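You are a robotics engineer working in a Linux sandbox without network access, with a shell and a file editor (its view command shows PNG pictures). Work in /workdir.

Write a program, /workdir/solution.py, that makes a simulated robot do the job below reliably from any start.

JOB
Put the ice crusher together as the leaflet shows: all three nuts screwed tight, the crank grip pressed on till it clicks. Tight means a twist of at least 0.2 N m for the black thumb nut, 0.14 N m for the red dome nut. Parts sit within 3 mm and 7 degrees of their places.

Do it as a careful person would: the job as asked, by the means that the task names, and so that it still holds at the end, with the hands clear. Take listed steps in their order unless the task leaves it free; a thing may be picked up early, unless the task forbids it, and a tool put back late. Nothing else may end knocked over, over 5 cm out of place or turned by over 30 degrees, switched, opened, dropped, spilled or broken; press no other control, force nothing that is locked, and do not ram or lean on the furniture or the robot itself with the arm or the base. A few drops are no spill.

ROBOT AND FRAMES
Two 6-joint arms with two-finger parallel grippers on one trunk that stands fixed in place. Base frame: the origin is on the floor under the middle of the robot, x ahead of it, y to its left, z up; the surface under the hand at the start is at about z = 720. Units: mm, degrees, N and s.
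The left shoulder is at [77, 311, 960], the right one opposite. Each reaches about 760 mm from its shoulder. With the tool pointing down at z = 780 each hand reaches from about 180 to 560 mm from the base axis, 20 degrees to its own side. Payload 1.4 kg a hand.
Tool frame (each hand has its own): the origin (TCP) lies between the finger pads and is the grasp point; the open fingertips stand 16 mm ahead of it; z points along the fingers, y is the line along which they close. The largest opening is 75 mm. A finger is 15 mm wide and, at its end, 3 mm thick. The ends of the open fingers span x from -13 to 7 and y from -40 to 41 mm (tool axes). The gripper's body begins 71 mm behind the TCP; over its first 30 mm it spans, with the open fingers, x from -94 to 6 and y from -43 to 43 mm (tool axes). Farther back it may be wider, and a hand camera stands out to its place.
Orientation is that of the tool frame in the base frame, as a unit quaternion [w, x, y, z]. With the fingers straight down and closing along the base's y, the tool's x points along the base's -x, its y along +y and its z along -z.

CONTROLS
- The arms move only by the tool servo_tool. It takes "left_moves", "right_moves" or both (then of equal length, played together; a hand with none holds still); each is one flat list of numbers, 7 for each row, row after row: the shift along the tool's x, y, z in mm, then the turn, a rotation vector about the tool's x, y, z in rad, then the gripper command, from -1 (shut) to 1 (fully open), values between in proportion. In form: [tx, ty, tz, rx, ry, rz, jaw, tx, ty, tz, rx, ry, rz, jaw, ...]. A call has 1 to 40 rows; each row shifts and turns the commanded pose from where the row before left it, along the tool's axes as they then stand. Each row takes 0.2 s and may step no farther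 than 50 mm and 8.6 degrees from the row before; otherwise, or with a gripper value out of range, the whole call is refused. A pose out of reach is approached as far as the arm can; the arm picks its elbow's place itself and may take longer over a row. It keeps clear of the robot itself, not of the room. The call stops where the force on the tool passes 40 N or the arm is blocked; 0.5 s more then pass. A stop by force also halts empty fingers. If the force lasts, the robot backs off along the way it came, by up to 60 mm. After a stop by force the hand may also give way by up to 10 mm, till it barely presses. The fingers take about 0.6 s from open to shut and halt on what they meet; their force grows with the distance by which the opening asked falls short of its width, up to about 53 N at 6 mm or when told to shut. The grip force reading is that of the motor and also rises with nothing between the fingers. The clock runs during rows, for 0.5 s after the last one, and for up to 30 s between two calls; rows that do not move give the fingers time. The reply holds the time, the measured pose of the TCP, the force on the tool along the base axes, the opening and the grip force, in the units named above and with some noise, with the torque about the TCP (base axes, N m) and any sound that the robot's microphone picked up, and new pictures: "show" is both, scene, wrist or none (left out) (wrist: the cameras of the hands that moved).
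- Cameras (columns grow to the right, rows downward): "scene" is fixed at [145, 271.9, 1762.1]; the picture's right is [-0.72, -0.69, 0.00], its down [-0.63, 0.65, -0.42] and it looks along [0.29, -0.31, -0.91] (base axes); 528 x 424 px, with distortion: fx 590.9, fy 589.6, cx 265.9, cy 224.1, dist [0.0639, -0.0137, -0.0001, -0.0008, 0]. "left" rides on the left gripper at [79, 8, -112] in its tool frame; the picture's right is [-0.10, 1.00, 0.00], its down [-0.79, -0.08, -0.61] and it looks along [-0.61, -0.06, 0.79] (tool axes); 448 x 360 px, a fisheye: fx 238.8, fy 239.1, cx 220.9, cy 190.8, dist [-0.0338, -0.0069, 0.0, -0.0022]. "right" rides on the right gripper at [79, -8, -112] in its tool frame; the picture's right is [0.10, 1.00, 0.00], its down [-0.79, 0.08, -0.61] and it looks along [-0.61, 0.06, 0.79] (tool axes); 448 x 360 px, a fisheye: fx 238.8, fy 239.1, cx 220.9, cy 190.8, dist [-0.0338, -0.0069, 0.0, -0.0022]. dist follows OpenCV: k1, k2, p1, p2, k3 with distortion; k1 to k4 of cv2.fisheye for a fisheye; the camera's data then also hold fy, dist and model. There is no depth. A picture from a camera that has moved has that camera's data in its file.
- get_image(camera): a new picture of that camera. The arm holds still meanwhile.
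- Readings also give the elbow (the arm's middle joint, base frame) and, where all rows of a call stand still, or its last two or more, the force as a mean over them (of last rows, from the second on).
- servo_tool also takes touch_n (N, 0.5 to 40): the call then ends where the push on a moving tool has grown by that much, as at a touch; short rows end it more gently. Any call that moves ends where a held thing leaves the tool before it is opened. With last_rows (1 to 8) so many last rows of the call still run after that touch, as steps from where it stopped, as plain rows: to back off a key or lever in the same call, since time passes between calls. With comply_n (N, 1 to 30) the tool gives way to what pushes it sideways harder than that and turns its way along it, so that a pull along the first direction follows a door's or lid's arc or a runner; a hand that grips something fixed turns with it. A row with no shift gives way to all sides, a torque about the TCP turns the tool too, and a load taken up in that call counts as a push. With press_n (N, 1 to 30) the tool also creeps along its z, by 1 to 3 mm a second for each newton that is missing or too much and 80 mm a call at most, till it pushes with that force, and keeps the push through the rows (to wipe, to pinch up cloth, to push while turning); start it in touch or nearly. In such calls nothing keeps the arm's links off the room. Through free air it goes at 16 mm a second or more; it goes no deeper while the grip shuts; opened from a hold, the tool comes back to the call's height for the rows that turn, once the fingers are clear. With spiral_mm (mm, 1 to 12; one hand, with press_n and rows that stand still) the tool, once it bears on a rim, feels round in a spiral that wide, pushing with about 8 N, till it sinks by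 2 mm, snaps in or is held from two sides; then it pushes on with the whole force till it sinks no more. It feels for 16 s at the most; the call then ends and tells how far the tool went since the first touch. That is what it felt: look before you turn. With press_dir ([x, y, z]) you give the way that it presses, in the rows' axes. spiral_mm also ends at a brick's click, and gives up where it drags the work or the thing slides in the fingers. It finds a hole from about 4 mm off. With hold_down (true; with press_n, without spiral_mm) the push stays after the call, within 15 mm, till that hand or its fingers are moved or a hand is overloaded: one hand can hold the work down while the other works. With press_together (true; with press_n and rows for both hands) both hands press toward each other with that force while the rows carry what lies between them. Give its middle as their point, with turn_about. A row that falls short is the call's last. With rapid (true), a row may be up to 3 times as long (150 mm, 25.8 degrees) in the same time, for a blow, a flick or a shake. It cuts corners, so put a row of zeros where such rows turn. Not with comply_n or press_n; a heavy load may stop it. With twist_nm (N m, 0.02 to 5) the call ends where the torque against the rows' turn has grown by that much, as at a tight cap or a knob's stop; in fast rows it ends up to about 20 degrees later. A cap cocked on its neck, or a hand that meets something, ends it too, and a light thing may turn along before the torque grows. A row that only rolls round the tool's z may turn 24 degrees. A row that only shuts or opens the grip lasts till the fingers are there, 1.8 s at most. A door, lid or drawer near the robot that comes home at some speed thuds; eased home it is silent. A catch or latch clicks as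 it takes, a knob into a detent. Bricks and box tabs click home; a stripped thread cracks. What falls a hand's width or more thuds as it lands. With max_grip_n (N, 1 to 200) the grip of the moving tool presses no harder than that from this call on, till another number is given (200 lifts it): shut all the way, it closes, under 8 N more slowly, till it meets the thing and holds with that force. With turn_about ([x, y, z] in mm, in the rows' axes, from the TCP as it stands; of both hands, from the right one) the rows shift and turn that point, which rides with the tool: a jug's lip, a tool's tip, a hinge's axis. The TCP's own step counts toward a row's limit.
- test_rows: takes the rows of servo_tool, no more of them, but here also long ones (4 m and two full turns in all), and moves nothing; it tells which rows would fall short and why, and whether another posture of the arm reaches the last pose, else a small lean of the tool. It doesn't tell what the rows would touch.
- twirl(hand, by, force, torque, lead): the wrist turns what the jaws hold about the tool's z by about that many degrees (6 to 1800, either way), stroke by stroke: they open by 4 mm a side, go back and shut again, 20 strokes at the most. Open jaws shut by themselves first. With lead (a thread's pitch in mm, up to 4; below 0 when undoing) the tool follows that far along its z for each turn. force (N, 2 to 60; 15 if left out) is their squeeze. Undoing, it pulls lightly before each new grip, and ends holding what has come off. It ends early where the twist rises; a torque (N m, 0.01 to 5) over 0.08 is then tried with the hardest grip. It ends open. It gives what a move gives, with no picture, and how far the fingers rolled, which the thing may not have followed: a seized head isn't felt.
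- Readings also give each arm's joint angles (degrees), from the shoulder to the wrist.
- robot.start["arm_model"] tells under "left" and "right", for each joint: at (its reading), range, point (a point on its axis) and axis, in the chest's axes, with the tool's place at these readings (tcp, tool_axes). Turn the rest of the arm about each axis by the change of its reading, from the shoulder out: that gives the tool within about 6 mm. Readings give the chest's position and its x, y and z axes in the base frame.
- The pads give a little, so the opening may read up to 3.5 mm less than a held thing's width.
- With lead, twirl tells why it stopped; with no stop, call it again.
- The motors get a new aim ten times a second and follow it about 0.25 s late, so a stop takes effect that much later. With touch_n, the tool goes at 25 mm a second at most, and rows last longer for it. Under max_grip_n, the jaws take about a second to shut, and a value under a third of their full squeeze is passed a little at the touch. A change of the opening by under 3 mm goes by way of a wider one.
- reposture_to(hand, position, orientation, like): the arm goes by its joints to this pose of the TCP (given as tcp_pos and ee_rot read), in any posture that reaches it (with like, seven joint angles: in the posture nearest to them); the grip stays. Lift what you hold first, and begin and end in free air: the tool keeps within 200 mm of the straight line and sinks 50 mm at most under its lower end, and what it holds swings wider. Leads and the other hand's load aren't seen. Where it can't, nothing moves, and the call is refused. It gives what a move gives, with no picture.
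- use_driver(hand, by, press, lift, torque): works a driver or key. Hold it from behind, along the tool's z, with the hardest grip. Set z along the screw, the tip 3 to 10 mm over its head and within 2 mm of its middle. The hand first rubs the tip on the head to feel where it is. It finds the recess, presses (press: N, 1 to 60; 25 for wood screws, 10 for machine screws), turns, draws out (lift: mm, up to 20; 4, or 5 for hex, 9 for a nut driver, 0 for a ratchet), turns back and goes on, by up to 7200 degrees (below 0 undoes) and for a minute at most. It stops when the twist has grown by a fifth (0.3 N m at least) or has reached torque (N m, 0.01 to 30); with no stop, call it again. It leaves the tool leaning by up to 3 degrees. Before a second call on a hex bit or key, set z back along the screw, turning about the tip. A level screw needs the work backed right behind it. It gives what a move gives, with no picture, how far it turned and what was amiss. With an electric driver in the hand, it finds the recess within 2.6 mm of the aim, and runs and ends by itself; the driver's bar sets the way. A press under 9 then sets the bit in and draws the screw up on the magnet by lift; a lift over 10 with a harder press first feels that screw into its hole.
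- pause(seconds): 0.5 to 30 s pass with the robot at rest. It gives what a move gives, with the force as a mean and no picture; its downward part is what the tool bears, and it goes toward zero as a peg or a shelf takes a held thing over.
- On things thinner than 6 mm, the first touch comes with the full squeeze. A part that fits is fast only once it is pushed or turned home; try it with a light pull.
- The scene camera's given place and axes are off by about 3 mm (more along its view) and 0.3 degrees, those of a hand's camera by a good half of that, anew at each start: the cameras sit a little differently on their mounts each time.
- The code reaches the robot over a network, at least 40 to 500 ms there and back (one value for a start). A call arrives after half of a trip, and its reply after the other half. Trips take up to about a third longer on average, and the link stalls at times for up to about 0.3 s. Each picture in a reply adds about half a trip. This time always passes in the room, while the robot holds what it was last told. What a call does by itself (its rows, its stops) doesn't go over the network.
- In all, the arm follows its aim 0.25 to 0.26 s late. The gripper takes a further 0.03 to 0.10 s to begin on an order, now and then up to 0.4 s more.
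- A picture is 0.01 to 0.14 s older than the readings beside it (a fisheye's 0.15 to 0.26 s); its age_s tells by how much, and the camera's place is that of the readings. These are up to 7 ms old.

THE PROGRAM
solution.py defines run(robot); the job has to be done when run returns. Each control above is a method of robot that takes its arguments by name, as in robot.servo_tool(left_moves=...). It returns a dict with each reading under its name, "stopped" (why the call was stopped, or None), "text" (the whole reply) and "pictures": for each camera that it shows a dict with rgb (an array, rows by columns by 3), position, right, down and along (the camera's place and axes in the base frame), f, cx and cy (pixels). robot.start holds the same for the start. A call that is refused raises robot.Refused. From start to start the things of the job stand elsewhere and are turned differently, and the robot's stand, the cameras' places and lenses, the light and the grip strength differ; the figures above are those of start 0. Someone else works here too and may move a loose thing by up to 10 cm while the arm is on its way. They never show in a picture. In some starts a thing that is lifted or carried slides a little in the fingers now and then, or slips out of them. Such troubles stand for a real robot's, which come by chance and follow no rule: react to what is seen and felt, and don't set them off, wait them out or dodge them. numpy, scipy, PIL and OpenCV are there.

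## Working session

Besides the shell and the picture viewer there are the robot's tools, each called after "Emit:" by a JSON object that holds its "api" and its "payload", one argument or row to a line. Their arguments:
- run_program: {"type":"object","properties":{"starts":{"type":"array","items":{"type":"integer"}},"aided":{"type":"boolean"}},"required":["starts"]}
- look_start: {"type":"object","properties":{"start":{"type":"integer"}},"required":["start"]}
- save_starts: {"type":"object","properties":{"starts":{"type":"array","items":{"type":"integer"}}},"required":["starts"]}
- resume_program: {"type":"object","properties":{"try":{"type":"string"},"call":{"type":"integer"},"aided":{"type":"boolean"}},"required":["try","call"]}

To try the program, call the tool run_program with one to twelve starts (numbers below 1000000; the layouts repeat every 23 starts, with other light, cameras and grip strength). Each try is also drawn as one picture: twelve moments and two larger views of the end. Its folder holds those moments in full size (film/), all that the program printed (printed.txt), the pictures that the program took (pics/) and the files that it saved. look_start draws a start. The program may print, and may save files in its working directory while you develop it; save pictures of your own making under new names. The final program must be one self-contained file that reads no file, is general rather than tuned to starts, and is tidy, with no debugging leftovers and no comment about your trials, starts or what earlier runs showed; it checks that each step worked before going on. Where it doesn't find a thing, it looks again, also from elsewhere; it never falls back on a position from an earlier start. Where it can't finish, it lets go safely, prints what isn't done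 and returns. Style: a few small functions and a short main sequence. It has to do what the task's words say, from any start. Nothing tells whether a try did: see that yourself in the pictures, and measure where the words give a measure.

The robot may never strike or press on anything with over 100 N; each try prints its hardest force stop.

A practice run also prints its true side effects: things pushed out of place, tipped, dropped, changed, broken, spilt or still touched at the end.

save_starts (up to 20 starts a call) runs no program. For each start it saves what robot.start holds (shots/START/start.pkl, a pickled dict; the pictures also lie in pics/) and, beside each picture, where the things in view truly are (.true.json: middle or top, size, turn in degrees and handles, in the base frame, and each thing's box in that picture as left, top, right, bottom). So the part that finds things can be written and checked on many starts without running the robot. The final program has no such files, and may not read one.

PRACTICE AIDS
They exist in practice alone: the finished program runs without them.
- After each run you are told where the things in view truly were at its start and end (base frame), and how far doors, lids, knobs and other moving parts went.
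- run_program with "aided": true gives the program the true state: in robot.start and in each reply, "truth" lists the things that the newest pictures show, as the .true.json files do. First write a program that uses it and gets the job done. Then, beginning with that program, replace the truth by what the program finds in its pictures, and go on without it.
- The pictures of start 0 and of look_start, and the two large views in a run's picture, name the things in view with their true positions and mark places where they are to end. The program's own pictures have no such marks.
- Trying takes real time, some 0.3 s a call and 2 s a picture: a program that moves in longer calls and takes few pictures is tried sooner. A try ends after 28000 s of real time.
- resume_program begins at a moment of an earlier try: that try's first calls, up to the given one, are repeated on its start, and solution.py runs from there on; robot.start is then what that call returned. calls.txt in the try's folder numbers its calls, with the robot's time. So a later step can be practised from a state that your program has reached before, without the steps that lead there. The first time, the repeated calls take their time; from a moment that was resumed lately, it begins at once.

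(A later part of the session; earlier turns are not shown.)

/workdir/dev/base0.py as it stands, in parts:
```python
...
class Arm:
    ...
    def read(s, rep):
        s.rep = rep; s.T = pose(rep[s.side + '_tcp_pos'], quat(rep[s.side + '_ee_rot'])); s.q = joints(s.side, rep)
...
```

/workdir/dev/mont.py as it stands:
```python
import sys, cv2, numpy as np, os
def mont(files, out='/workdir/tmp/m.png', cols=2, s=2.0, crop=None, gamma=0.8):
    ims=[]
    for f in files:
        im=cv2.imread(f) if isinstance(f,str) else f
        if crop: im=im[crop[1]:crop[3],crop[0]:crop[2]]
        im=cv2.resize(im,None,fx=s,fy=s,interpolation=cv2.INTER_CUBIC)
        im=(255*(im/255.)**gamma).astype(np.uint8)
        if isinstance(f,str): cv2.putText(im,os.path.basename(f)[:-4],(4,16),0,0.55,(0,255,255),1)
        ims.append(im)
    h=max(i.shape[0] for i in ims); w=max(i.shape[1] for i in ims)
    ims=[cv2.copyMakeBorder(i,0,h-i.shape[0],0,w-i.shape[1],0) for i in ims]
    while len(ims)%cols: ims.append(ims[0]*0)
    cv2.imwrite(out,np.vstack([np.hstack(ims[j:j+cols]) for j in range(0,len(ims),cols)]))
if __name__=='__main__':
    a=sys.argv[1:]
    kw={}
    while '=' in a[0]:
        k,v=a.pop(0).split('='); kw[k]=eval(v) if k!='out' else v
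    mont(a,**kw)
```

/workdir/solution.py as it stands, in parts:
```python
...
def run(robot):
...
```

View /workdir/tmp/a.png

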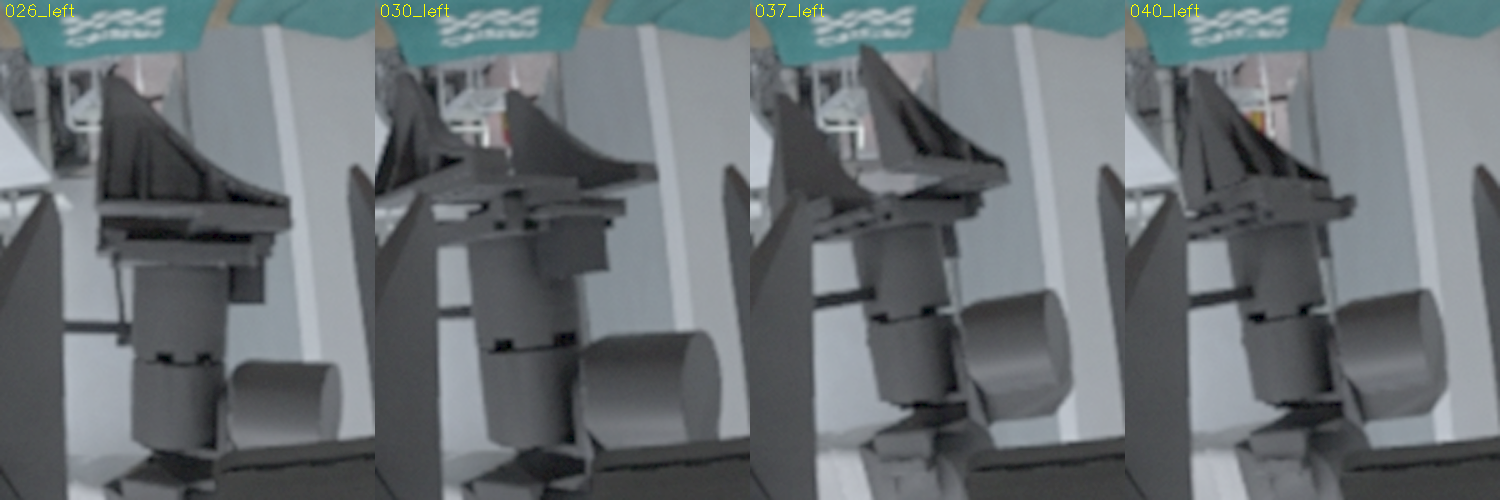

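View /workdir/tmp/m.png

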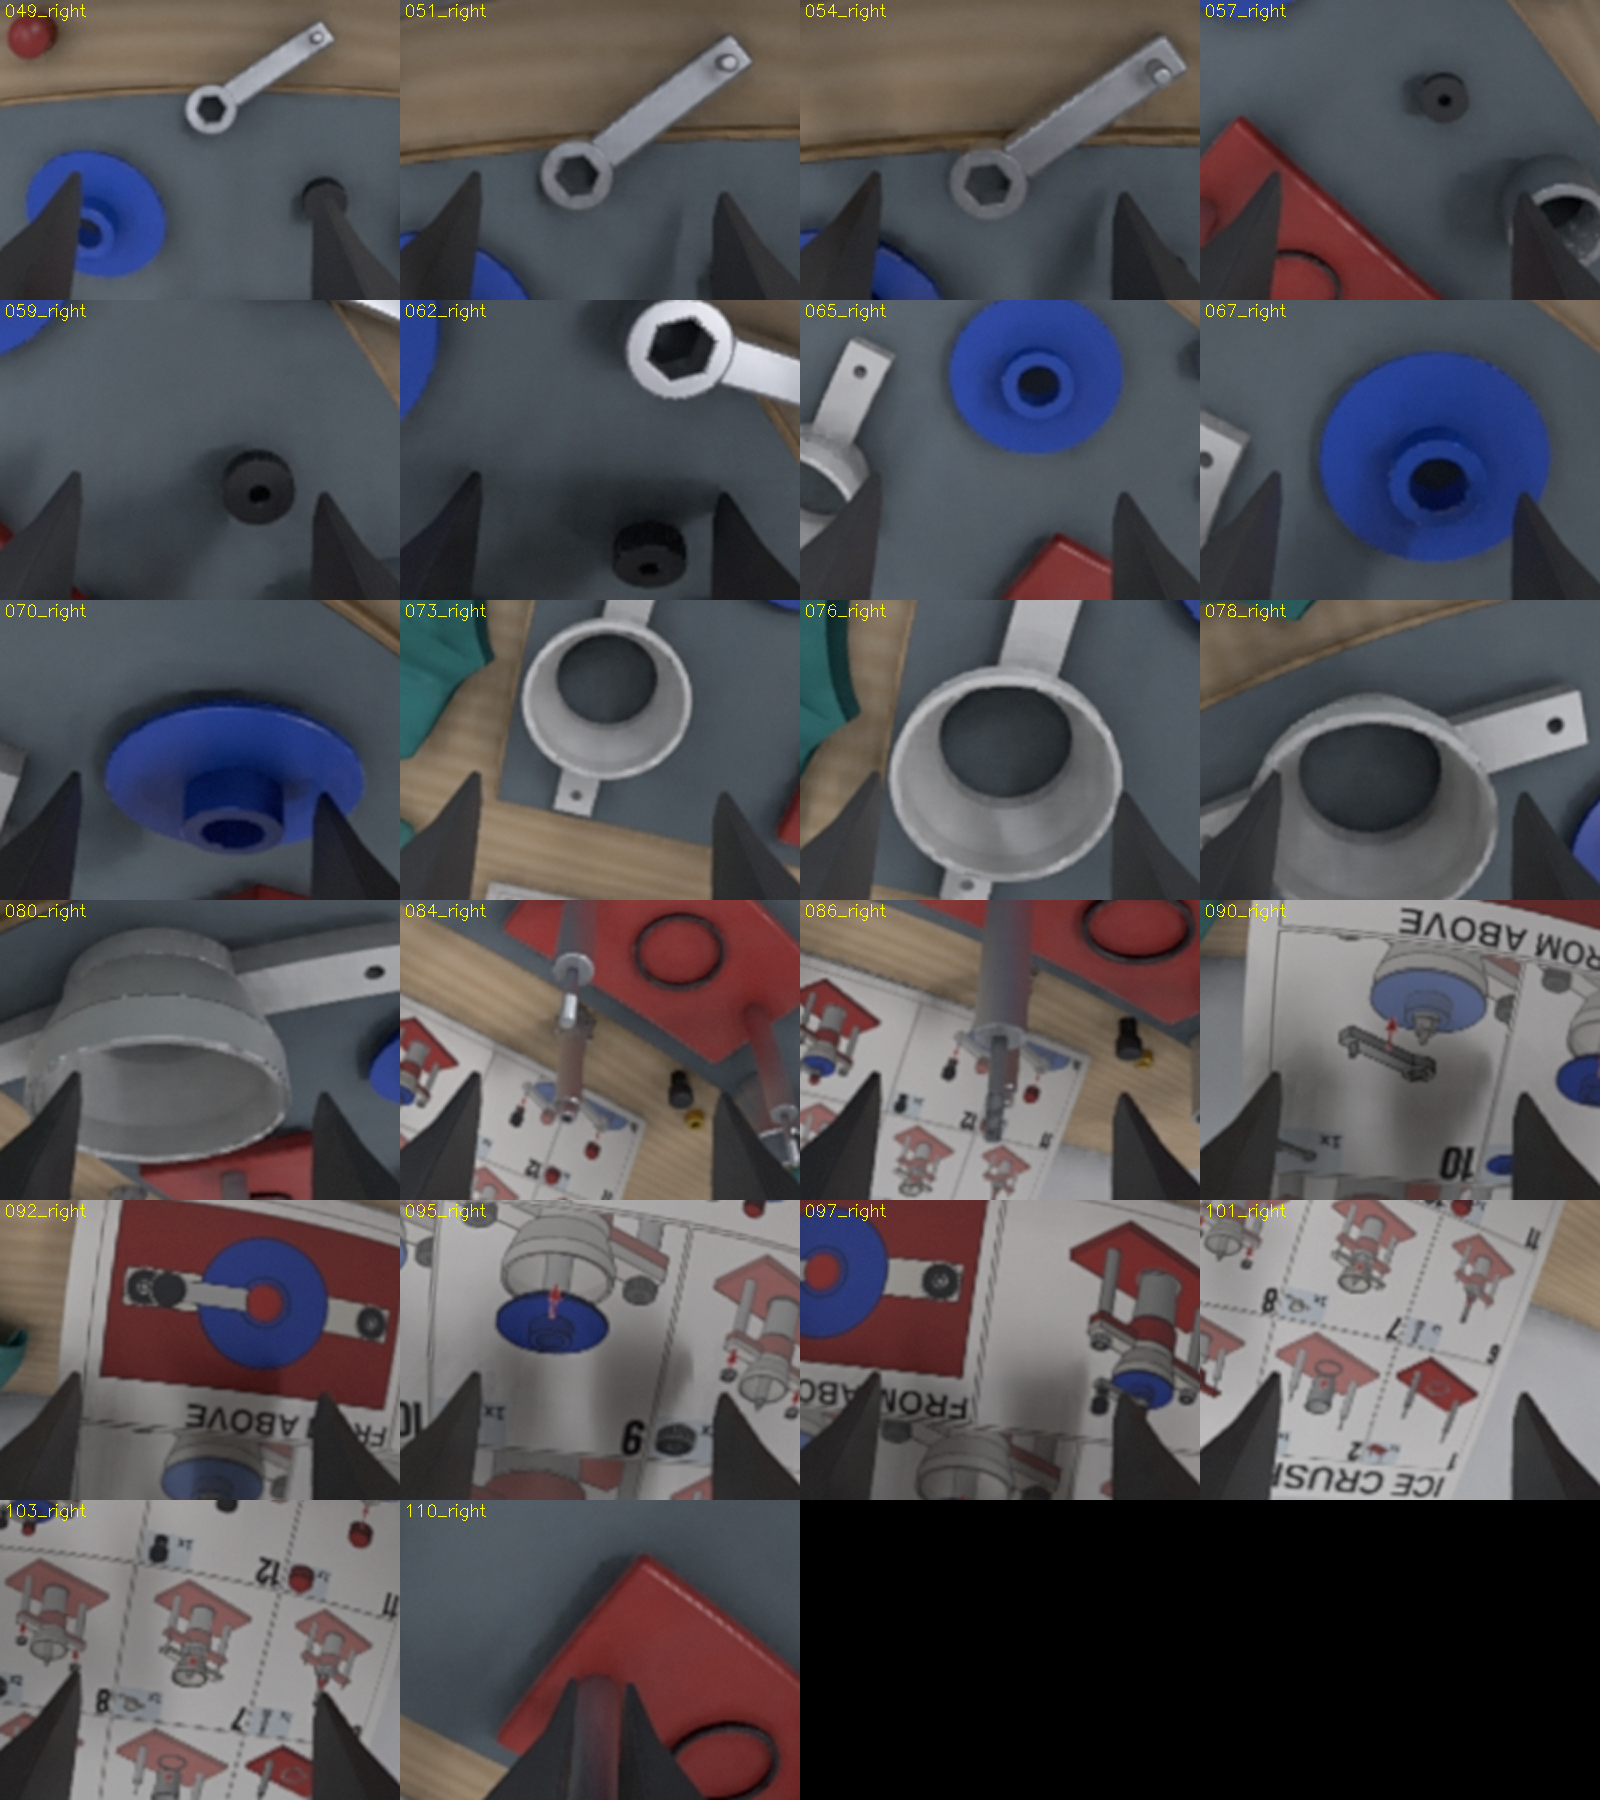

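```bash
cd /workdir; cat > src/00_head.py <<'EOF'
"""Puts the ice crusher together in the leaflet's order.

The motors' readings are some degrees off, so every pose that matters is measured: models of the parts are
fitted to the edges in the pictures, together with the cameras' own poses.  Units: mm, degrees, N.
"""
import itertools
import re

import cv2
import numpy as np
from scipy import ndimage
from scipy.spatial import ConvexHull
from scipy.spatial.transform import Rotation

DEG = np.pi / 180
UP = np.array([0., 0., 1.])


class Setback(Exception):
    """A step did not work out."""


# ---------------------------------------------------------------- poses (4 x 4 matrices)

def pose(position=(0, 0, 0), turn=np.eye(3)):
    T = np.eye(4)
    T[:3, :3], T[:3, 3] = turn, position
    return T


def shift(x=0., y=0., z=0.):
    return pose((x, y, z))


def spin(axis, degrees):
    """A turn about axis 0, 1 or 2."""
    T, (i, j) = np.eye(4), ((1, 2), (2, 0), (0, 1))[axis]
    T[i, i] = T[j, j] = np.cos(degrees * DEG)
    T[j, i] = np.sin(degrees * DEG)
    T[i, j] = -T[j, i]
    return T


def inv(T):
    return pose(-T[:3, :3].T @ T[:3, 3], T[:3, :3].T)


def moved(T, points):
    return points @ T[:3, :3].T + T[:3, 3]


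def from_twist(v):
    """The pose of a shift (mm) and a rotation vector (degrees)."""
    return pose(v[:3], cv2.Rodrigues(np.asarray(v[3:], float) * DEG)[0])


def to_twist(T):
    return np.r_[T[:3, 3], Rotation.from_matrix(T[:3, :3]).as_rotvec() / DEG]


def unit(v):
    return v / (np.linalg.norm(v, axis=-1, keepdims=True) + 1e-12)


def tilt_of(T):
    return np.arccos(np.clip(T[2, 2], -1, 1)) / DEG


def heading(v):
    return np.arctan2(v[1], v[0]) / DEG


def wrap(degrees, period=360):
    return (degrees + period / 2) % period - period / 2


def firmness(*sigmas):
    """The information matrix of six standard deviations."""
    return np.diag(1 / np.array(sigmas, float) ** 2)


EOF
cat > src/10_solids.py <<'EOF'
# ---------------------------------------------------------------- shapes

# How each material looks from above and from the side.
LOOKS = {'wood': ((150, 125, 95), (115, 90, 60)), 'mat': ((76, 87, 95), (115, 88, 55)),
         'red': ((150, 48, 48), (100, 26, 26)), 'blue': ((42, 62, 160), (24, 34, 105)),
         'white': ((185, 185, 185), (128, 130, 130)), 'black': ((50, 50, 52), (24, 24, 25)),
         'brass': ((150, 112, 30), (95, 68, 16)), 'steel': ((175, 178, 186), (84, 85, 92)),
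         'thread': ((175, 178, 186), (135, 137, 143)), 'hole': ((35, 35, 35), (35, 35, 35)),
         'hand': ((48, 48, 50), (40, 40, 42)), 'paper': ((165, 162, 160), (150, 148, 146))}


class Lathe:
    """A solid of revolution; its outline (radius, height) runs outward, upward and back."""

    def __init__(self, look, outline, at=(0, 0)):
        self.look, self.at, self.outline = look, np.array([*at, 0.]), np.array(outline, float)
        self.start, self.run = self.outline[:-1], np.diff(self.outline, axis=0)
        self.normal = unit(np.c_[self.run[:, 1], -self.run[:, 0]])

    def hit(self, eye, rays):
        """Distance and surface normal at which each ray from the eye enters."""
        e, (nr, nz) = eye - self.at, self.normal.T
        c, dz = (self.normal * self.start).sum(1) - nz * e[2], nz * rays[:, 2:]
        A = nr ** 2 * (rays[:, :2] ** 2).sum(1, keepdims=True) - dz ** 2
        B = nr ** 2 * (rays[:, :2] @ e[:2])[:, None] + c * dz
        root = np.sqrt(np.maximum(B * B - A * (nr ** 2 * (e[:2] @ e[:2]) - c ** 2), 0))
        t = (-B - np.where(nr < 0, -root, root)) / (A + 1e-15)
        x, y, z = (e[k] + t * rays[:, k:k + 1] for k in range(3))
        r, z = np.sqrt(x * x + y * y) - self.start[:, 0], z - self.start[:, 1]
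        along = (r * self.run[:, 0] + z * self.run[:, 1]) / (self.run ** 2).sum(1)
        t = np.where((along >= 0) & (along <= 1) & (abs(r * nr + z * nz) < .05) & (t > 0), t, np.inf)
        k = np.arange(len(rays)), t.argmin(1)
        return t[k], np.c_[unit(np.c_[x[k], y[k]]) * nr[k[1], None], nz[k[1]]]

    def edges(self, eye, gap):
        """Points and tangents along the rims and the flanks' outlines."""
        points, tangents, e = [], [], eye - self.at
        for r, z in np.unique(self.outline[self.outline[:, 0] > 0], axis=0):
            a = np.linspace(0, 2 * np.pi, int(np.clip(2 * np.pi * r / gap, 8, 90)), endpoint=False)
            points.append(np.c_[r * np.cos(a), r * np.sin(a), 0 * a + z])
            tangents.append(np.c_[-np.sin(a), np.cos(a), 0 * a])
        for (r, z), (dr, dz), (nr, nz) in zip(self.start, self.run, self.normal):
            cos = (r - nz / nr * (e[2] - z)) / np.hypot(*e[:2]) if dz > 0 else 2
            for a in np.arctan2(e[1], e[0]) + np.array([-1, 1]) * np.arccos(cos) if abs(cos) < 1 else ():
                out = np.array([np.cos(a), np.sin(a), 0])
                s = spaced(np.hypot(dr, dz), gap)
                points.append((r + s * dr) * out + (z + s * dz) * UP)
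                tangents.append(0 * s + unit(dr * out + dz * UP))
        return np.vstack(points) + self.at, np.vstack(tangents)

    def skin(self, gap):
        """Points on the surface."""
        rims = np.vstack([self.outline] + [a + spaced(np.hypot(*d), gap) * d for a, d in zip(self.start, self.run)
                                           if np.hypot(*d) > 1.5 * gap])
        turns = [np.linspace(0, 2 * np.pi, int(2 * np.pi * r / gap) + 4, endpoint=False) for r, _ in rims]
        return np.vstack([np.c_[r * np.cos(a), r * np.sin(a), 0 * a + z] for (r, z), a in zip(rims, turns)]) + self.at


class Hull:
    """A convex solid, given by its corners."""

    def __init__(self, look, corners):
        hull = ConvexHull(np.array(corners, float))
        self.look, self.planes = look, np.unique(hull.equations.round(6), axis=0)
        self.faces, normals = hull.points[hull.simplices], hull.equations[:, :3]
        self.lines = [np.delete(self.faces[i], k, 0) for i, near in enumerate(hull.neighbors)
                      for k, j in enumerate(near) if j > i and normals[i] @ normals[j] < .995]

    def hit(self, eye, rays):
        slope = rays @ self.planes[:, :3].T + 1e-12
        t = -(self.planes[:, :3] @ eye + self.planes[:, 3]) / slope
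        enter, leave = np.where(slope < 0, t, -np.inf), np.where(slope > 0, t, np.inf).min(1)
        first = enter.max(1)
        return np.where((first < leave) & (first > 0), first, np.inf), self.planes[enter.argmax(1), :3]

    def edges(self, eye, gap):
        points = [a + spaced(np.linalg.norm(b - a), gap) * (b - a) for a, b in self.lines]
        return np.vstack(points), np.vstack([0 * p + unit(b - a) for p, (a, b) in zip(points, self.lines)])

    def skin(self, gap):
        points = []
        for face in self.faces:
            n = int(np.linalg.norm(face - face[[1, 2, 0]], axis=1).max() / gap) + 1
            i, j = np.triu_indices(n + 1)
            points.append(np.c_[i, j - i, n - j] / n @ face)
        points = np.vstack(points)
        return points[np.unique((points / gap).round(), axis=0, return_index=True)[1]]

    def distance(self, points):
        """How far points lie outside (a little less off the corners)."""
        return (points @ self.planes[:, :3].T + self.planes[:, 3]).max(-1)


def spaced(length, gap):
    n = int(np.clip(length / gap, 1, 60))
    return (np.arange(n)[:, None] + .5) / n


def box(look, x, y, z):
    return Hull(look, list(itertools.product(x, y, z)))


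def prism(look, sides, across, z, at=(0, 0), phase=0):
    """A regular prism, so much across its flats, with a corner at the angle phase."""
    a, r = (np.arange(sides) * 360 / sides + phase) * DEG, across / 2 / np.cos(np.pi / sides)
    return Hull(look, [(at[0] + r * np.cos(t), at[1] + r * np.sin(t), h) for t in a for h in z])


def tube(look, inner, outer, low, high, at=(0, 0)):
    bore = [(inner, low)] if inner else []
    return Lathe(look, [(inner, low), (outer, low), (outer, high), (inner, high)] + bore, at)


class Body:
    """A frame, maybe with a shape, that hangs from a parent; belief and info are the prior on its local pose."""

    def __init__(self, name, solids=(), local=np.eye(4), parent=None, info=None):
        self.name = name
        self.reshape(solids)
        self.put(local, parent, info)

    def reshape(self, solids):
        self.solids = list(solids)
        self.skin = np.vstack([s.skin(7) for s in solids] or [np.zeros((1, 3))])
        self.middle = (self.skin.min(0) + self.skin.max(0)) / 2
        self.radius = np.linalg.norm(self.skin - self.middle, axis=1).max() + 4

    def put(self, local, parent=None, info=None):
        self.local, self.belief, self.parent, self.info = local, local, parent, info

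    @property
    def T(self):
        return self.local if self.parent is None else self.parent.T @ self.local

    def chain(self):
        return [self] + (self.parent.chain() if self.parent else [])


def cast(bodies, eye, rays):
    """What the rays meet: distance, index of the body (-1 for none) and the colour to expect."""
    depth, index = np.full(len(rays), np.inf), np.full(len(rays), -1)
    colour = np.tile(np.array(LOOKS['wood'][0], float), (len(rays), 1))
    for i, body in enumerate(bodies):
        T = body.T
        centre = moved(T, body.middle) - eye
        near = np.flatnonzero(centre @ centre - np.maximum(rays @ centre, 0) ** 2 < body.radius ** 2)
        for solid in body.solids if len(near) else ():
            t, normal = solid.hit(moved(inv(T), eye), rays[near] @ T[:3, :3])
            first = t < depth[near]
            top, side = np.array(LOOKS[solid.look], float)
            depth[near[first]], index[near[first]] = t[first], i
            colour[near[first]] = side + np.clip(normal[first] @ T[2, :3], 0, 1)[:, None] * (top - side)
    return depth, index, colour


EOF
cat > src/30_vision.py <<'EOF'
# ---------------------------------------------------------------- fitting models to pictures

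class View:
    """A picture, the Body that took it and the bodies that may be seen in it."""

    def __init__(self, picture, camera, bodies=()):
        self.camera, self.bodies = camera, list(bodies)
        self.focal, self.centre = np.array([picture['f'], picture['fy']]), np.array([picture['cx'], picture['cy']])
        self.dist, self.fisheye = np.array(picture['dist']), picture['model'] == 'fisheye'
        rgb = np.asarray(picture['rgb'], np.float32)
        lit = ndimage.binary_fill_holes(cv2.blur(rgb.max(2), (3, 3)) > 9) if self.fisheye else np.ones(rgb.shape[:2])
        self.usable = cv2.erode(np.uint8(lit), np.ones((7, 7)), borderValue=0) > 0
        self.rgb = rgb * np.float32(90 / np.median(rgb.mean(2)[self.usable]))

    def bend(self, a):
        """The lens: from the angle off its axis (fisheye) or that angle's tangent to the picture's radius."""
        k = self.dist[:4] if self.fisheye else self.dist[[0, 1, 4]]
        return a * np.polyval([*k[::-1], 1], np.minimum(a, 1.3) ** 2)

    def project(self, points):
        X = moved(inv(self.camera.T), points)
        r = np.hypot(X[..., 0], X[..., 1]) + 1e-9
        a = np.arctan2(r, X[..., 2]) if self.fisheye else r / np.maximum(X[..., 2], 1)
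        return X[..., :2] * (self.bend(a) / r)[..., None] * self.focal + self.centre

    def rays(self, pixels):
        xy = (pixels - self.centre) / self.focal
        a = r = np.linalg.norm(xy, axis=-1, keepdims=True) + 1e-9
        for _ in range(6):
            a = a * r / self.bend(a)
        a = a if self.fisheye else np.arctan(a)
        return np.concatenate([xy / r * np.sin(a), np.cos(a)], -1) @ self.camera.T[:3, :3].T

    def holds(self, pixels):
        return lookup(np.float32(self.usable), pixels) > .5

    def slopes(self, points):
        """Pixels per mm of each point's shift along the base axes."""
        return (self.project(points[:, None] + .01 * np.eye(3)) - self.project(points)[:, None]).swapaxes(1, 2) / .01


def lookup(image, pixels):
    """The image's values at pixels of any shape."""
    flat = np.float32(pixels).reshape(-1, 2)
    if not len(flat):
        return np.zeros(pixels.shape[:-1] + image.shape[2:])
    padded = np.pad(flat, ((0, -len(flat) % 512), (0, 0))).reshape(-1, 512, 2)
    values = cv2.remap(image, padded, None, cv2.INTER_LINEAR).reshape(-1, *image.shape[2:])
    return values[:len(flat)].reshape(pixels.shape[:-1] + image.shape[2:])


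class Outline:
    """The points of some bodies at which a view should show a step in colour."""

    def __init__(self, view, bodies, gap=3.5):
        self.view, self.bodies = view, bodies
        eye, points, tangents, owner = view.camera.T[:3, 3], [], [], []
        for i, body in enumerate(bodies):
            T = body.T
            spacing = gap * max(np.linalg.norm(moved(T, body.middle) - eye), 110) / view.focal[0]
            for solid in body.solids:
                p, t = solid.edges(moved(inv(T), eye), spacing)
                points.append(moved(T, p))
                tangents.append(t @ T[:3, :3].T)
                owner.append(np.full(len(p), i))
        points, tangents, owner = np.vstack(points), np.vstack(tangents), np.concatenate(owner)
        pixels = view.project(points)
        inside = view.holds(pixels)
        points, tangents, owner, pixels = points[inside], tangents[inside], owner[inside], pixels[inside]
        normals = unit(view.project(points + .1 * tangents) - pixels)[:, ::-1] * [1, -1]
        scene = list(bodies) + [b for b in view.bodies if b not in bodies]
        depth, index, colour = cast(scene, eye, view.rays(np.vstack([pixels + .5 * normals, pixels - .5 * normals])))
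        n, reach = len(points), np.linalg.norm(points - eye, axis=1)
        gone = depth.reshape(2, n) - reach
        touches = (index.reshape(2, n) == owner) & (gone < 8)
        hidden = (gone < -np.where(index.reshape(2, n) == owner, 7, 1.5)).any(0)
        keep = touches.any(0) & ~hidden & (np.linalg.norm(colour[:n] - colour[n:], axis=1) > 18)
        self.points, self.pixels, self.normals, self.owner = points[keep], pixels[keep], normals[keep], owner[keep]
        self.colours = colour.reshape(2, n, 3)[:, keep]
        self.local = self.points.copy()
        for i, body in enumerate(bodies):
            self.local[self.owner == i] = moved(inv(body.T), self.points[self.owner == i])

    def search(self, reach):
        """Finds the steps in colour of the expected kind within reach pixels across each point."""
        s = np.arange(-reach - 1.5, reach + 1.6, .5)
        line = self.pixels[:, None] + s[:, None] * self.normals[:, None]
        aside = self.normals[:, None, ::-1] * [1, -1]
        rgb = sum(lookup(self.view.rgb, line + k * aside) for k in (-1, 0, 1)) / 3
        rise, step = (rgb[:, 4:] - rgb[:, :-4]), (self.colours[0] - self.colours[1])[:, None]
        along = (rise * unit(step)).sum(2)
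        astray = np.sqrt(np.maximum((rise ** 2).sum(2) - along ** 2, 0))
        before, peak, after = along[:, :-2], along[:, 1:-1], along[:, 2:]
        worth = np.clip((peak - .6 * astray[:, 1:-1] - 3) / (.3 * np.linalg.norm(step, axis=2) + 8), 0, 1)
        worth *= (peak > before) & (peak >= after) & self.view.holds(line[:, 3:-3])
        offset = s[3:-3] + .25 * (before - after) / np.minimum(before - 2 * peak + after, -1e-6) * (worth > 0)
        best = np.argsort(-worth * np.exp(-.5 * (offset / reach) ** 2), axis=1)[:, :4]
        self.worth, self.offset = np.take_along_axis(worth, best, 1), np.take_along_axis(offset, best, 1)
        return self

    def misfit(self, sigma):
        """For each point: how far the edge lies across it (pixels), and how sure that is."""
        for i, body in enumerate(self.bodies):
            self.points[self.owner == i] = moved(body.T, self.local[self.owner == i])
        gap = self.offset - ((self.view.project(self.points) - self.pixels) * self.normals).sum(1, keepdims=True)
        weight = self.worth * np.exp(-.5 * (gap / sigma) ** 2)
        total = weight.sum(1)
        return (weight * gap).sum(1) / (total + 1e-9), total / (total + .25) * self.worth.max(1, initial=0)

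    def jacobian(self, free):
        """Pixels across each point for each mm and degree of each free body's pose."""
        slope = np.einsum('ni,nij->nj', self.normals, self.view.slopes(self.points))
        J, seer = np.zeros((len(slope), 6 * len(free))), self.view.camera.chain()
        for k, body in enumerate(free):
            sign = np.array([body in b.chain() for b in self.bodies])[self.owner] - 1. * (body in seer)
            if sign.any():
                T = body.T
                lever = np.cross(self.points - T[:3, 3], slope) * DEG
                J[:, 6 * k:6 * k + 6] = sign[:, None] * np.c_[slope @ T[:3, :3], lever @ T[:3, :3]]
        return J


def fit(views, free, targets=None, reaches=(6, 3)):
    """Moves the free bodies till the targets' outlines lie on the pictures' edges; gives the information gained."""
    for reach in reaches:
        seen = [(v, [b for b in v.bodies if b.solids and (targets is None or b in targets)]) for v in views]
        outlines = [Outline(view, bodies).search(reach) for view, bodies in seen if bodies]
        slopes = [outline.jacobian(free) for outline in outlines]
        for sigma in np.geomspace(reach / 2, max(reach / 5, .7), 6):
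            H, g = np.zeros((6 * len(free),) * 2), np.zeros(6 * len(free))
            for outline, J in zip(outlines, slopes):
                gap, weight = outline.misfit(sigma)
                weight = weight / (1 + .3 * sigma ** 2)
                H, g = H + J.T * weight @ J, g + J.T @ (weight * gap)
            gained = H.copy()
            for k, body in enumerate(free):
                own = slice(6 * k, 6 * k + 6)
                H[own, own] += body.info
                g[own] -= body.info @ to_twist(inv(body.belief) @ body.local)
            for body, step in zip(free, np.linalg.solve(H, g).reshape(-1, 6)):
                body.local = body.local @ from_twist(step)
    return gained


def support(views, body):
    """The share of a body's expected edges that the views show, and the number of points behind that."""
    sure = np.concatenate([Outline(view, [body]).search(2).misfit(.8)[1] for view in views] + [[]])
    return sure.sum() / (.8 * len(sure) + 1e-9), len(sure)


EOF
cat > dev/viz.py <<'EOF'
import cv2, numpy as np
def draw(S, view, bodies=None, s=3, crop=None, text='', gamma=.8, around=None, half=60):
    bodies = bodies or [b for b in view.bodies if b.solids]
    im = np.clip(view.rgb[..., ::-1], 0, 255)
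    im = cv2.resize((255 * (im / 255) ** gamma).astype(np.uint8), None, fx=s, fy=s, interpolation=cv2.INTER_CUBIC)
    if bodies != 'none':
        o = S.Outline(view, bodies).search(2); gap, w = o.misfit(.8)
        for p, k in zip(o.pixels, w):
            cv2.circle(im, tuple(np.int32(np.round(((p + .5) * s - .5) * 16))), 12 if s < 4 else 18, (0, 255, 0) if k > .4 else (0, 220, 255) if k > .15 else (255, 0, 255), -1, cv2.LINE_AA, 4)
    if around is not None:
        u = view.project(np.array(around, float)[None])[0]; crop = (int(u[0] - half), int(u[1] - half), int(u[0] + half), int(u[1] + half))
    if crop:
        im = cv2.copyMakeBorder(im, *[int(200 * s)] * 4, 0)
        im = im[int((crop[1] + 200) * s):int((crop[3] + 200) * s), int((crop[0] + 200) * s):int((crop[2] + 200) * s)].copy()
    cv2.putText(im, str(text), (4, 16), 0, .55, (0, 255, 255), 1)
    return im
def sheet(ims, cols=3, out='/workdir/tmp/m.png'):
    h = max(i.shape[0] for i in ims); w = max(i.shape[1] for i in ims)
    ims = [cv2.copyMakeBorder(i, 0, h - i.shape[0], 0, w - i.shape[1], 0) for i in ims]
    while len(ims) % cols: ims.append(ims[0] * 0)
    cv2.imwrite(out, np.vstack([np.hstack(ims[j:j + cols]) for j in range(0, len(ims), cols)]))
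EOF
cat > dev/load.py <<'EOF'
import glob, types, sys, pickle, numpy as np, os
os.environ.setdefault('OMP_NUM_THREADS', '1')
np.set_printoptions(precision=2, suppress=True, linewidth=200)
def source(upto='99'):
    return ''.join(open(f).read() for f in sorted(glob.glob('/workdir/src/*.py')) if os.path.basename(f)[:2] <= upto)
def load(upto='99'):
    S = types.ModuleType('S'); sys.modules['S'] = S
    for f in sorted(glob.glob('/workdir/src/*.py')):
        if os.path.basename(f)[:2] <= upto: exec(compile(open(f).read(), f, 'exec'), S.__dict__)
    return S
EOF
python3 dev/mont.py out=tmp/a.png cols=2 s=2.6 gamma=0.55 "crop=(60,140,380,360)" runs/005_start0/pics/{006,020}_right.png
python3 - <<'EOF'
import sys; sys.path.insert(0,'/workdir/dev')
from load import *
S=load()
L=pickle.load(open('/workdir/runs/005_start0/log.pkl','rb'))
for r in L[:20]:
    if r['tag']=='pic':
        for c,p in r['pictures'].items():
            T=S.pose(r[c+'_tcp_pos'],S.Rotation.from_quat(r[c+'_ee_rot'],scalar_first=True).as_matrix())
            C=S.inv(T)@S.pose(p['position'],np.c_[p['right'],p['down'],p['along']])
            print(c,r[c+'_width'],C[:3,3],np.round(C[:3,:3].T.ravel(),4).tolist())
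EOF
```

```text
left 74.9 [  78.55    7.93 -111.41] [-0.0985, 0.9952, 0.0001, -0.7855, -0.0777, -0.6139, -0.611, -0.0607, 0.7893]
right 75.1 [  78.83   -8.31 -112.86] [0.0966, 0.9953, 0.0008, -0.7864, 0.0769, -0.6127, -0.61, 0.0586, 0.7903]
left 49.0 [  78.65    7.93 -111.44] [-0.0985, 0.9952, 0.0001, -0.7855, -0.0777, -0.614, -0.611, -0.0606, 0.7894]
right 48.8 [  79.05   -8.31 -112.82] [0.0969, 0.9953, 0.0003, -0.7858, 0.0768, -0.6135, -0.6108, 0.0592, 0.7896]
left 25.7 [  78.46    7.63 -111.71] [-0.0991, 0.9951, 0.0, -0.7862, -0.0782, -0.6131, -0.6101, -0.0608, 0.7901]
right 26.1 [  78.82   -8.41 -112.8 ] [0.0972, 0.9952, 0.0, -0.786, 0.0768, -0.6135, -0.6106, 0.0597, 0.7897]
left 0.4 [  78.45    7.93 -111.45] [-0.0988, 0.9951, -0.0001, -0.7861, -0.0781, -0.6132, -0.6102, -0.0605, 0.79]
right 0.0 [  78.88   -8.01 -112.67] [0.0971, 0.9953, 0.0032, -0.7859, 0.0787, -0.6133, -0.6107, 0.0571, 0.7898]
```

View /workdir/tmp/a.png

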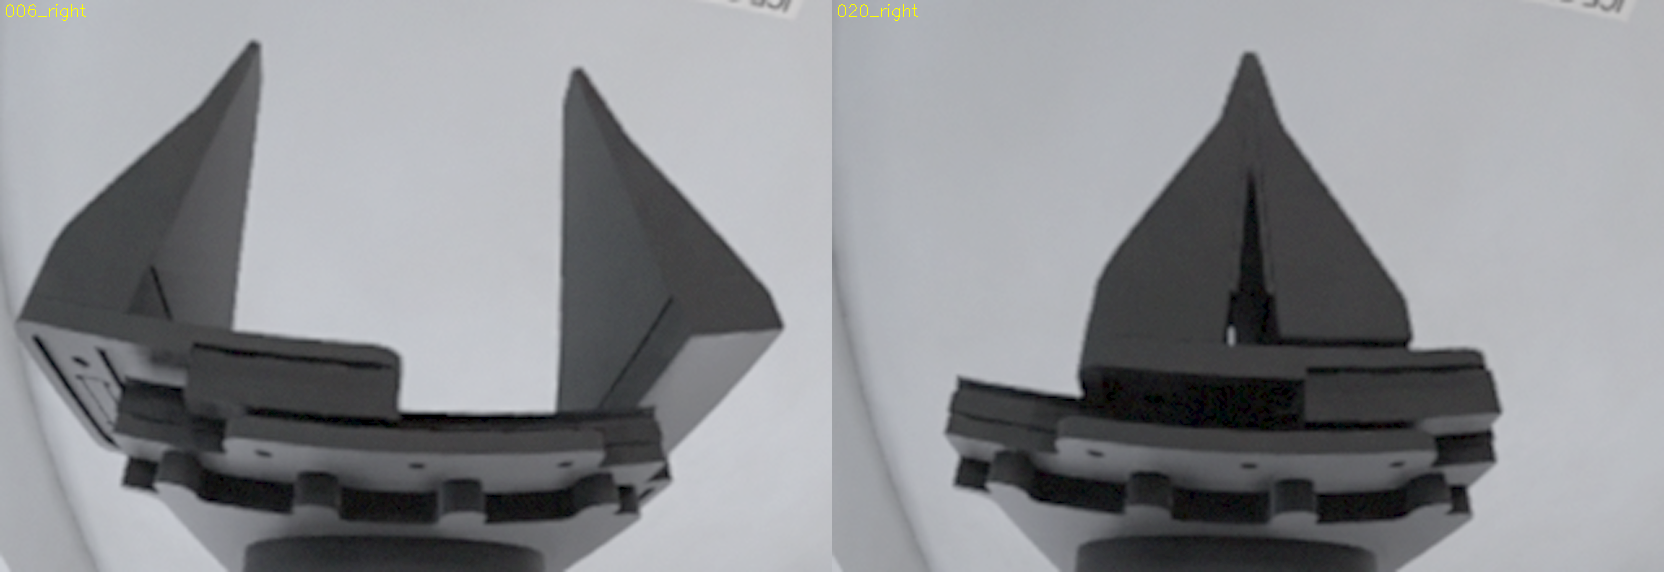

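```bash
cd /workdir; python3 - <<'EOF'
import sys; sys.path.insert(0,'/workdir/dev')
from load import *
S=load()
L=[r for r in pickle.load(open('/workdir/runs/005_start0/log.pkl','rb'))[:20] if r['tag']=='pic' and 'right' in r['pictures']]
R=np.array([[0.0969, 0.9953, 0.0003], [-0.7858, 0.0768, -0.6135], [-0.6108, 0.0592, 0.7896]]).T
c=np.array([78.85,-8.3,-112.8])
v=S.View(L[0]['pictures']['right'],S.Body('c',local=S.pose(c,R)))
def ray(p): return v.rays((np.array([p],float)+.5)/2.6-.5+[60,140])[0]
def tri(a,b,s):
    ra,rb=ray(a),ray(b); ca=c-[0,s*37.5,0]
    t=np.linalg.lstsq(np.c_[ra,-rb],c-ca,rcond=None)[0]
    return ca+t[0]*ra, c+t[1]*rb
for n,a,b,s in [('tipL',(255,41),(414,52),-1),('k1',(205,102),(392,118),-1),('k2',(62,235),(272,268),-1),('base',(17,319),(249,365),-1),('rack',(398,355),(650,355),-1),('tipR',(578,68),(420,52),1),('k2',(768,290),(573,297),1),('base',(783,326),(578,342),1),('in',(672,297),(438,292),1)]:
    print(n,*tri(a,b,s))
def on(p,ax,val):
    r=ray(p); return c+r*(val-c[ax])/r[ax]
for p in [(255,41),(261,60),(258,100),(248,200),(240,270),(233,328)]: print('inner L',on(p,1,-37.5))
for p in [(578,68),(568,85),(564,130),(562,220),(561,300),(559,408)]: print('inner R',on(p,1,37.5))
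for p in [(230,95),(152,266),(620,160),(672,297)]: print('near edge',on(p,1,37.5*np.sign(p[0]-400)))
for p in [(128,380),(655,408),(500,412),(228,440),(600,450),(398,355),(398,410),(130,485),(665,470),(247,548),(545,560)]: print('x=4',p,on(p,0,4), 'z=-71',on(p,2,-71))
EOF
```

```text
tipL [ 6.07 -2.46 11.53] [ 6.12 -2.46 11.56]
k1 [  7.61  -6.64 -16.07] [  7.31  -6.64 -16.29]
k2 [  4.74 -23.78 -52.39] [  4.24 -23.8  -53.02]
base [  5.92 -24.03 -71.27] [  5.73 -24.03 -71.6 ]
rack [  5.22  33.45 -67.5 ] [  5.32  33.44 -67.34]
tipR [ 7.51 -1.22  9.06] [ 7.67 -1.22  9.15]
k2 [  6.81  22.29 -56.6 ] [  6.48  22.3  -57.02]
base [  7.92  21.29 -65.33] [  7.48  21.3  -66.03]
in [  7.64   1.34 -58.  ] [  7.73   1.34 -57.88]
inner L [ 11.73 -37.5    1.87]
inner L [  4.   -37.5    6.61]
inner L [ -3.67 -37.5    1.52]
inner L [-19.4  -37.5  -15.23]
inner L [-27.89 -37.5  -28.81]
inner L [-33.45 -37.5  -40.75]
inner R [ 5.56 37.5  12.38]
inner R [-1.98 37.5  16.22]
inner R [-11.57  37.5    9.91]
inner R [-26.22  37.5   -7.69]
inner R [-37.2   37.5  -24.34]
inner R [-50.35  37.5  -47.52]
near edge [ 12.42 -37.5  -19.82]
near edge [ 16.21 -37.5  -64.71]
near edge [  8.2   37.5  -25.12]
near edge [  9.66  37.5  -59.56]
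x=4 (128, 380) [  4.   -41.11 -76.15] z=-71 [ -6.53 -45.72 -71.  ]
x=4 (655, 408) [  4.    32.9  -75.89] z=-71 [ -5.91  38.35 -71.  ]
x=4 (500, 412) [  4.     9.85 -75.48] z=-71 [ -4.97  12.03 -71.  ]
x=4 (228, 440) [  4.   -25.4  -82.53] z=-71 [-24.52 -31.92 -71.  ]
x=4 (600, 450) [  4.    23.25 -81.93] z=-71 [-22.49  34.42 -71.  ]
x=4 (398, 355) [  4.    -3.98 -66.75] z=-71 [ 10.9   -4.38 -71.  ]
x=4 (398, 410) [  4.    -3.81 -75.58] z=-71 [ -5.2   -3.26 -71.  ]
x=4 (130, 485) [  4.   -37.06 -91.64] z=-71 [-68.98 -65.1  -71.  ]
x=4 (665, 470) [  4.    32.39 -86.05] z=-71 [-38.12  55.28 -71.  ]
x=4 (247, 548) [  4.   -21.12 -97.09] z=-71 [-120.3   -42.41  -71.  ]
x=4 (545, 560) [  4.    14.11 -97.27] z=-71 [-122.61   52.02  -71.  ]
```

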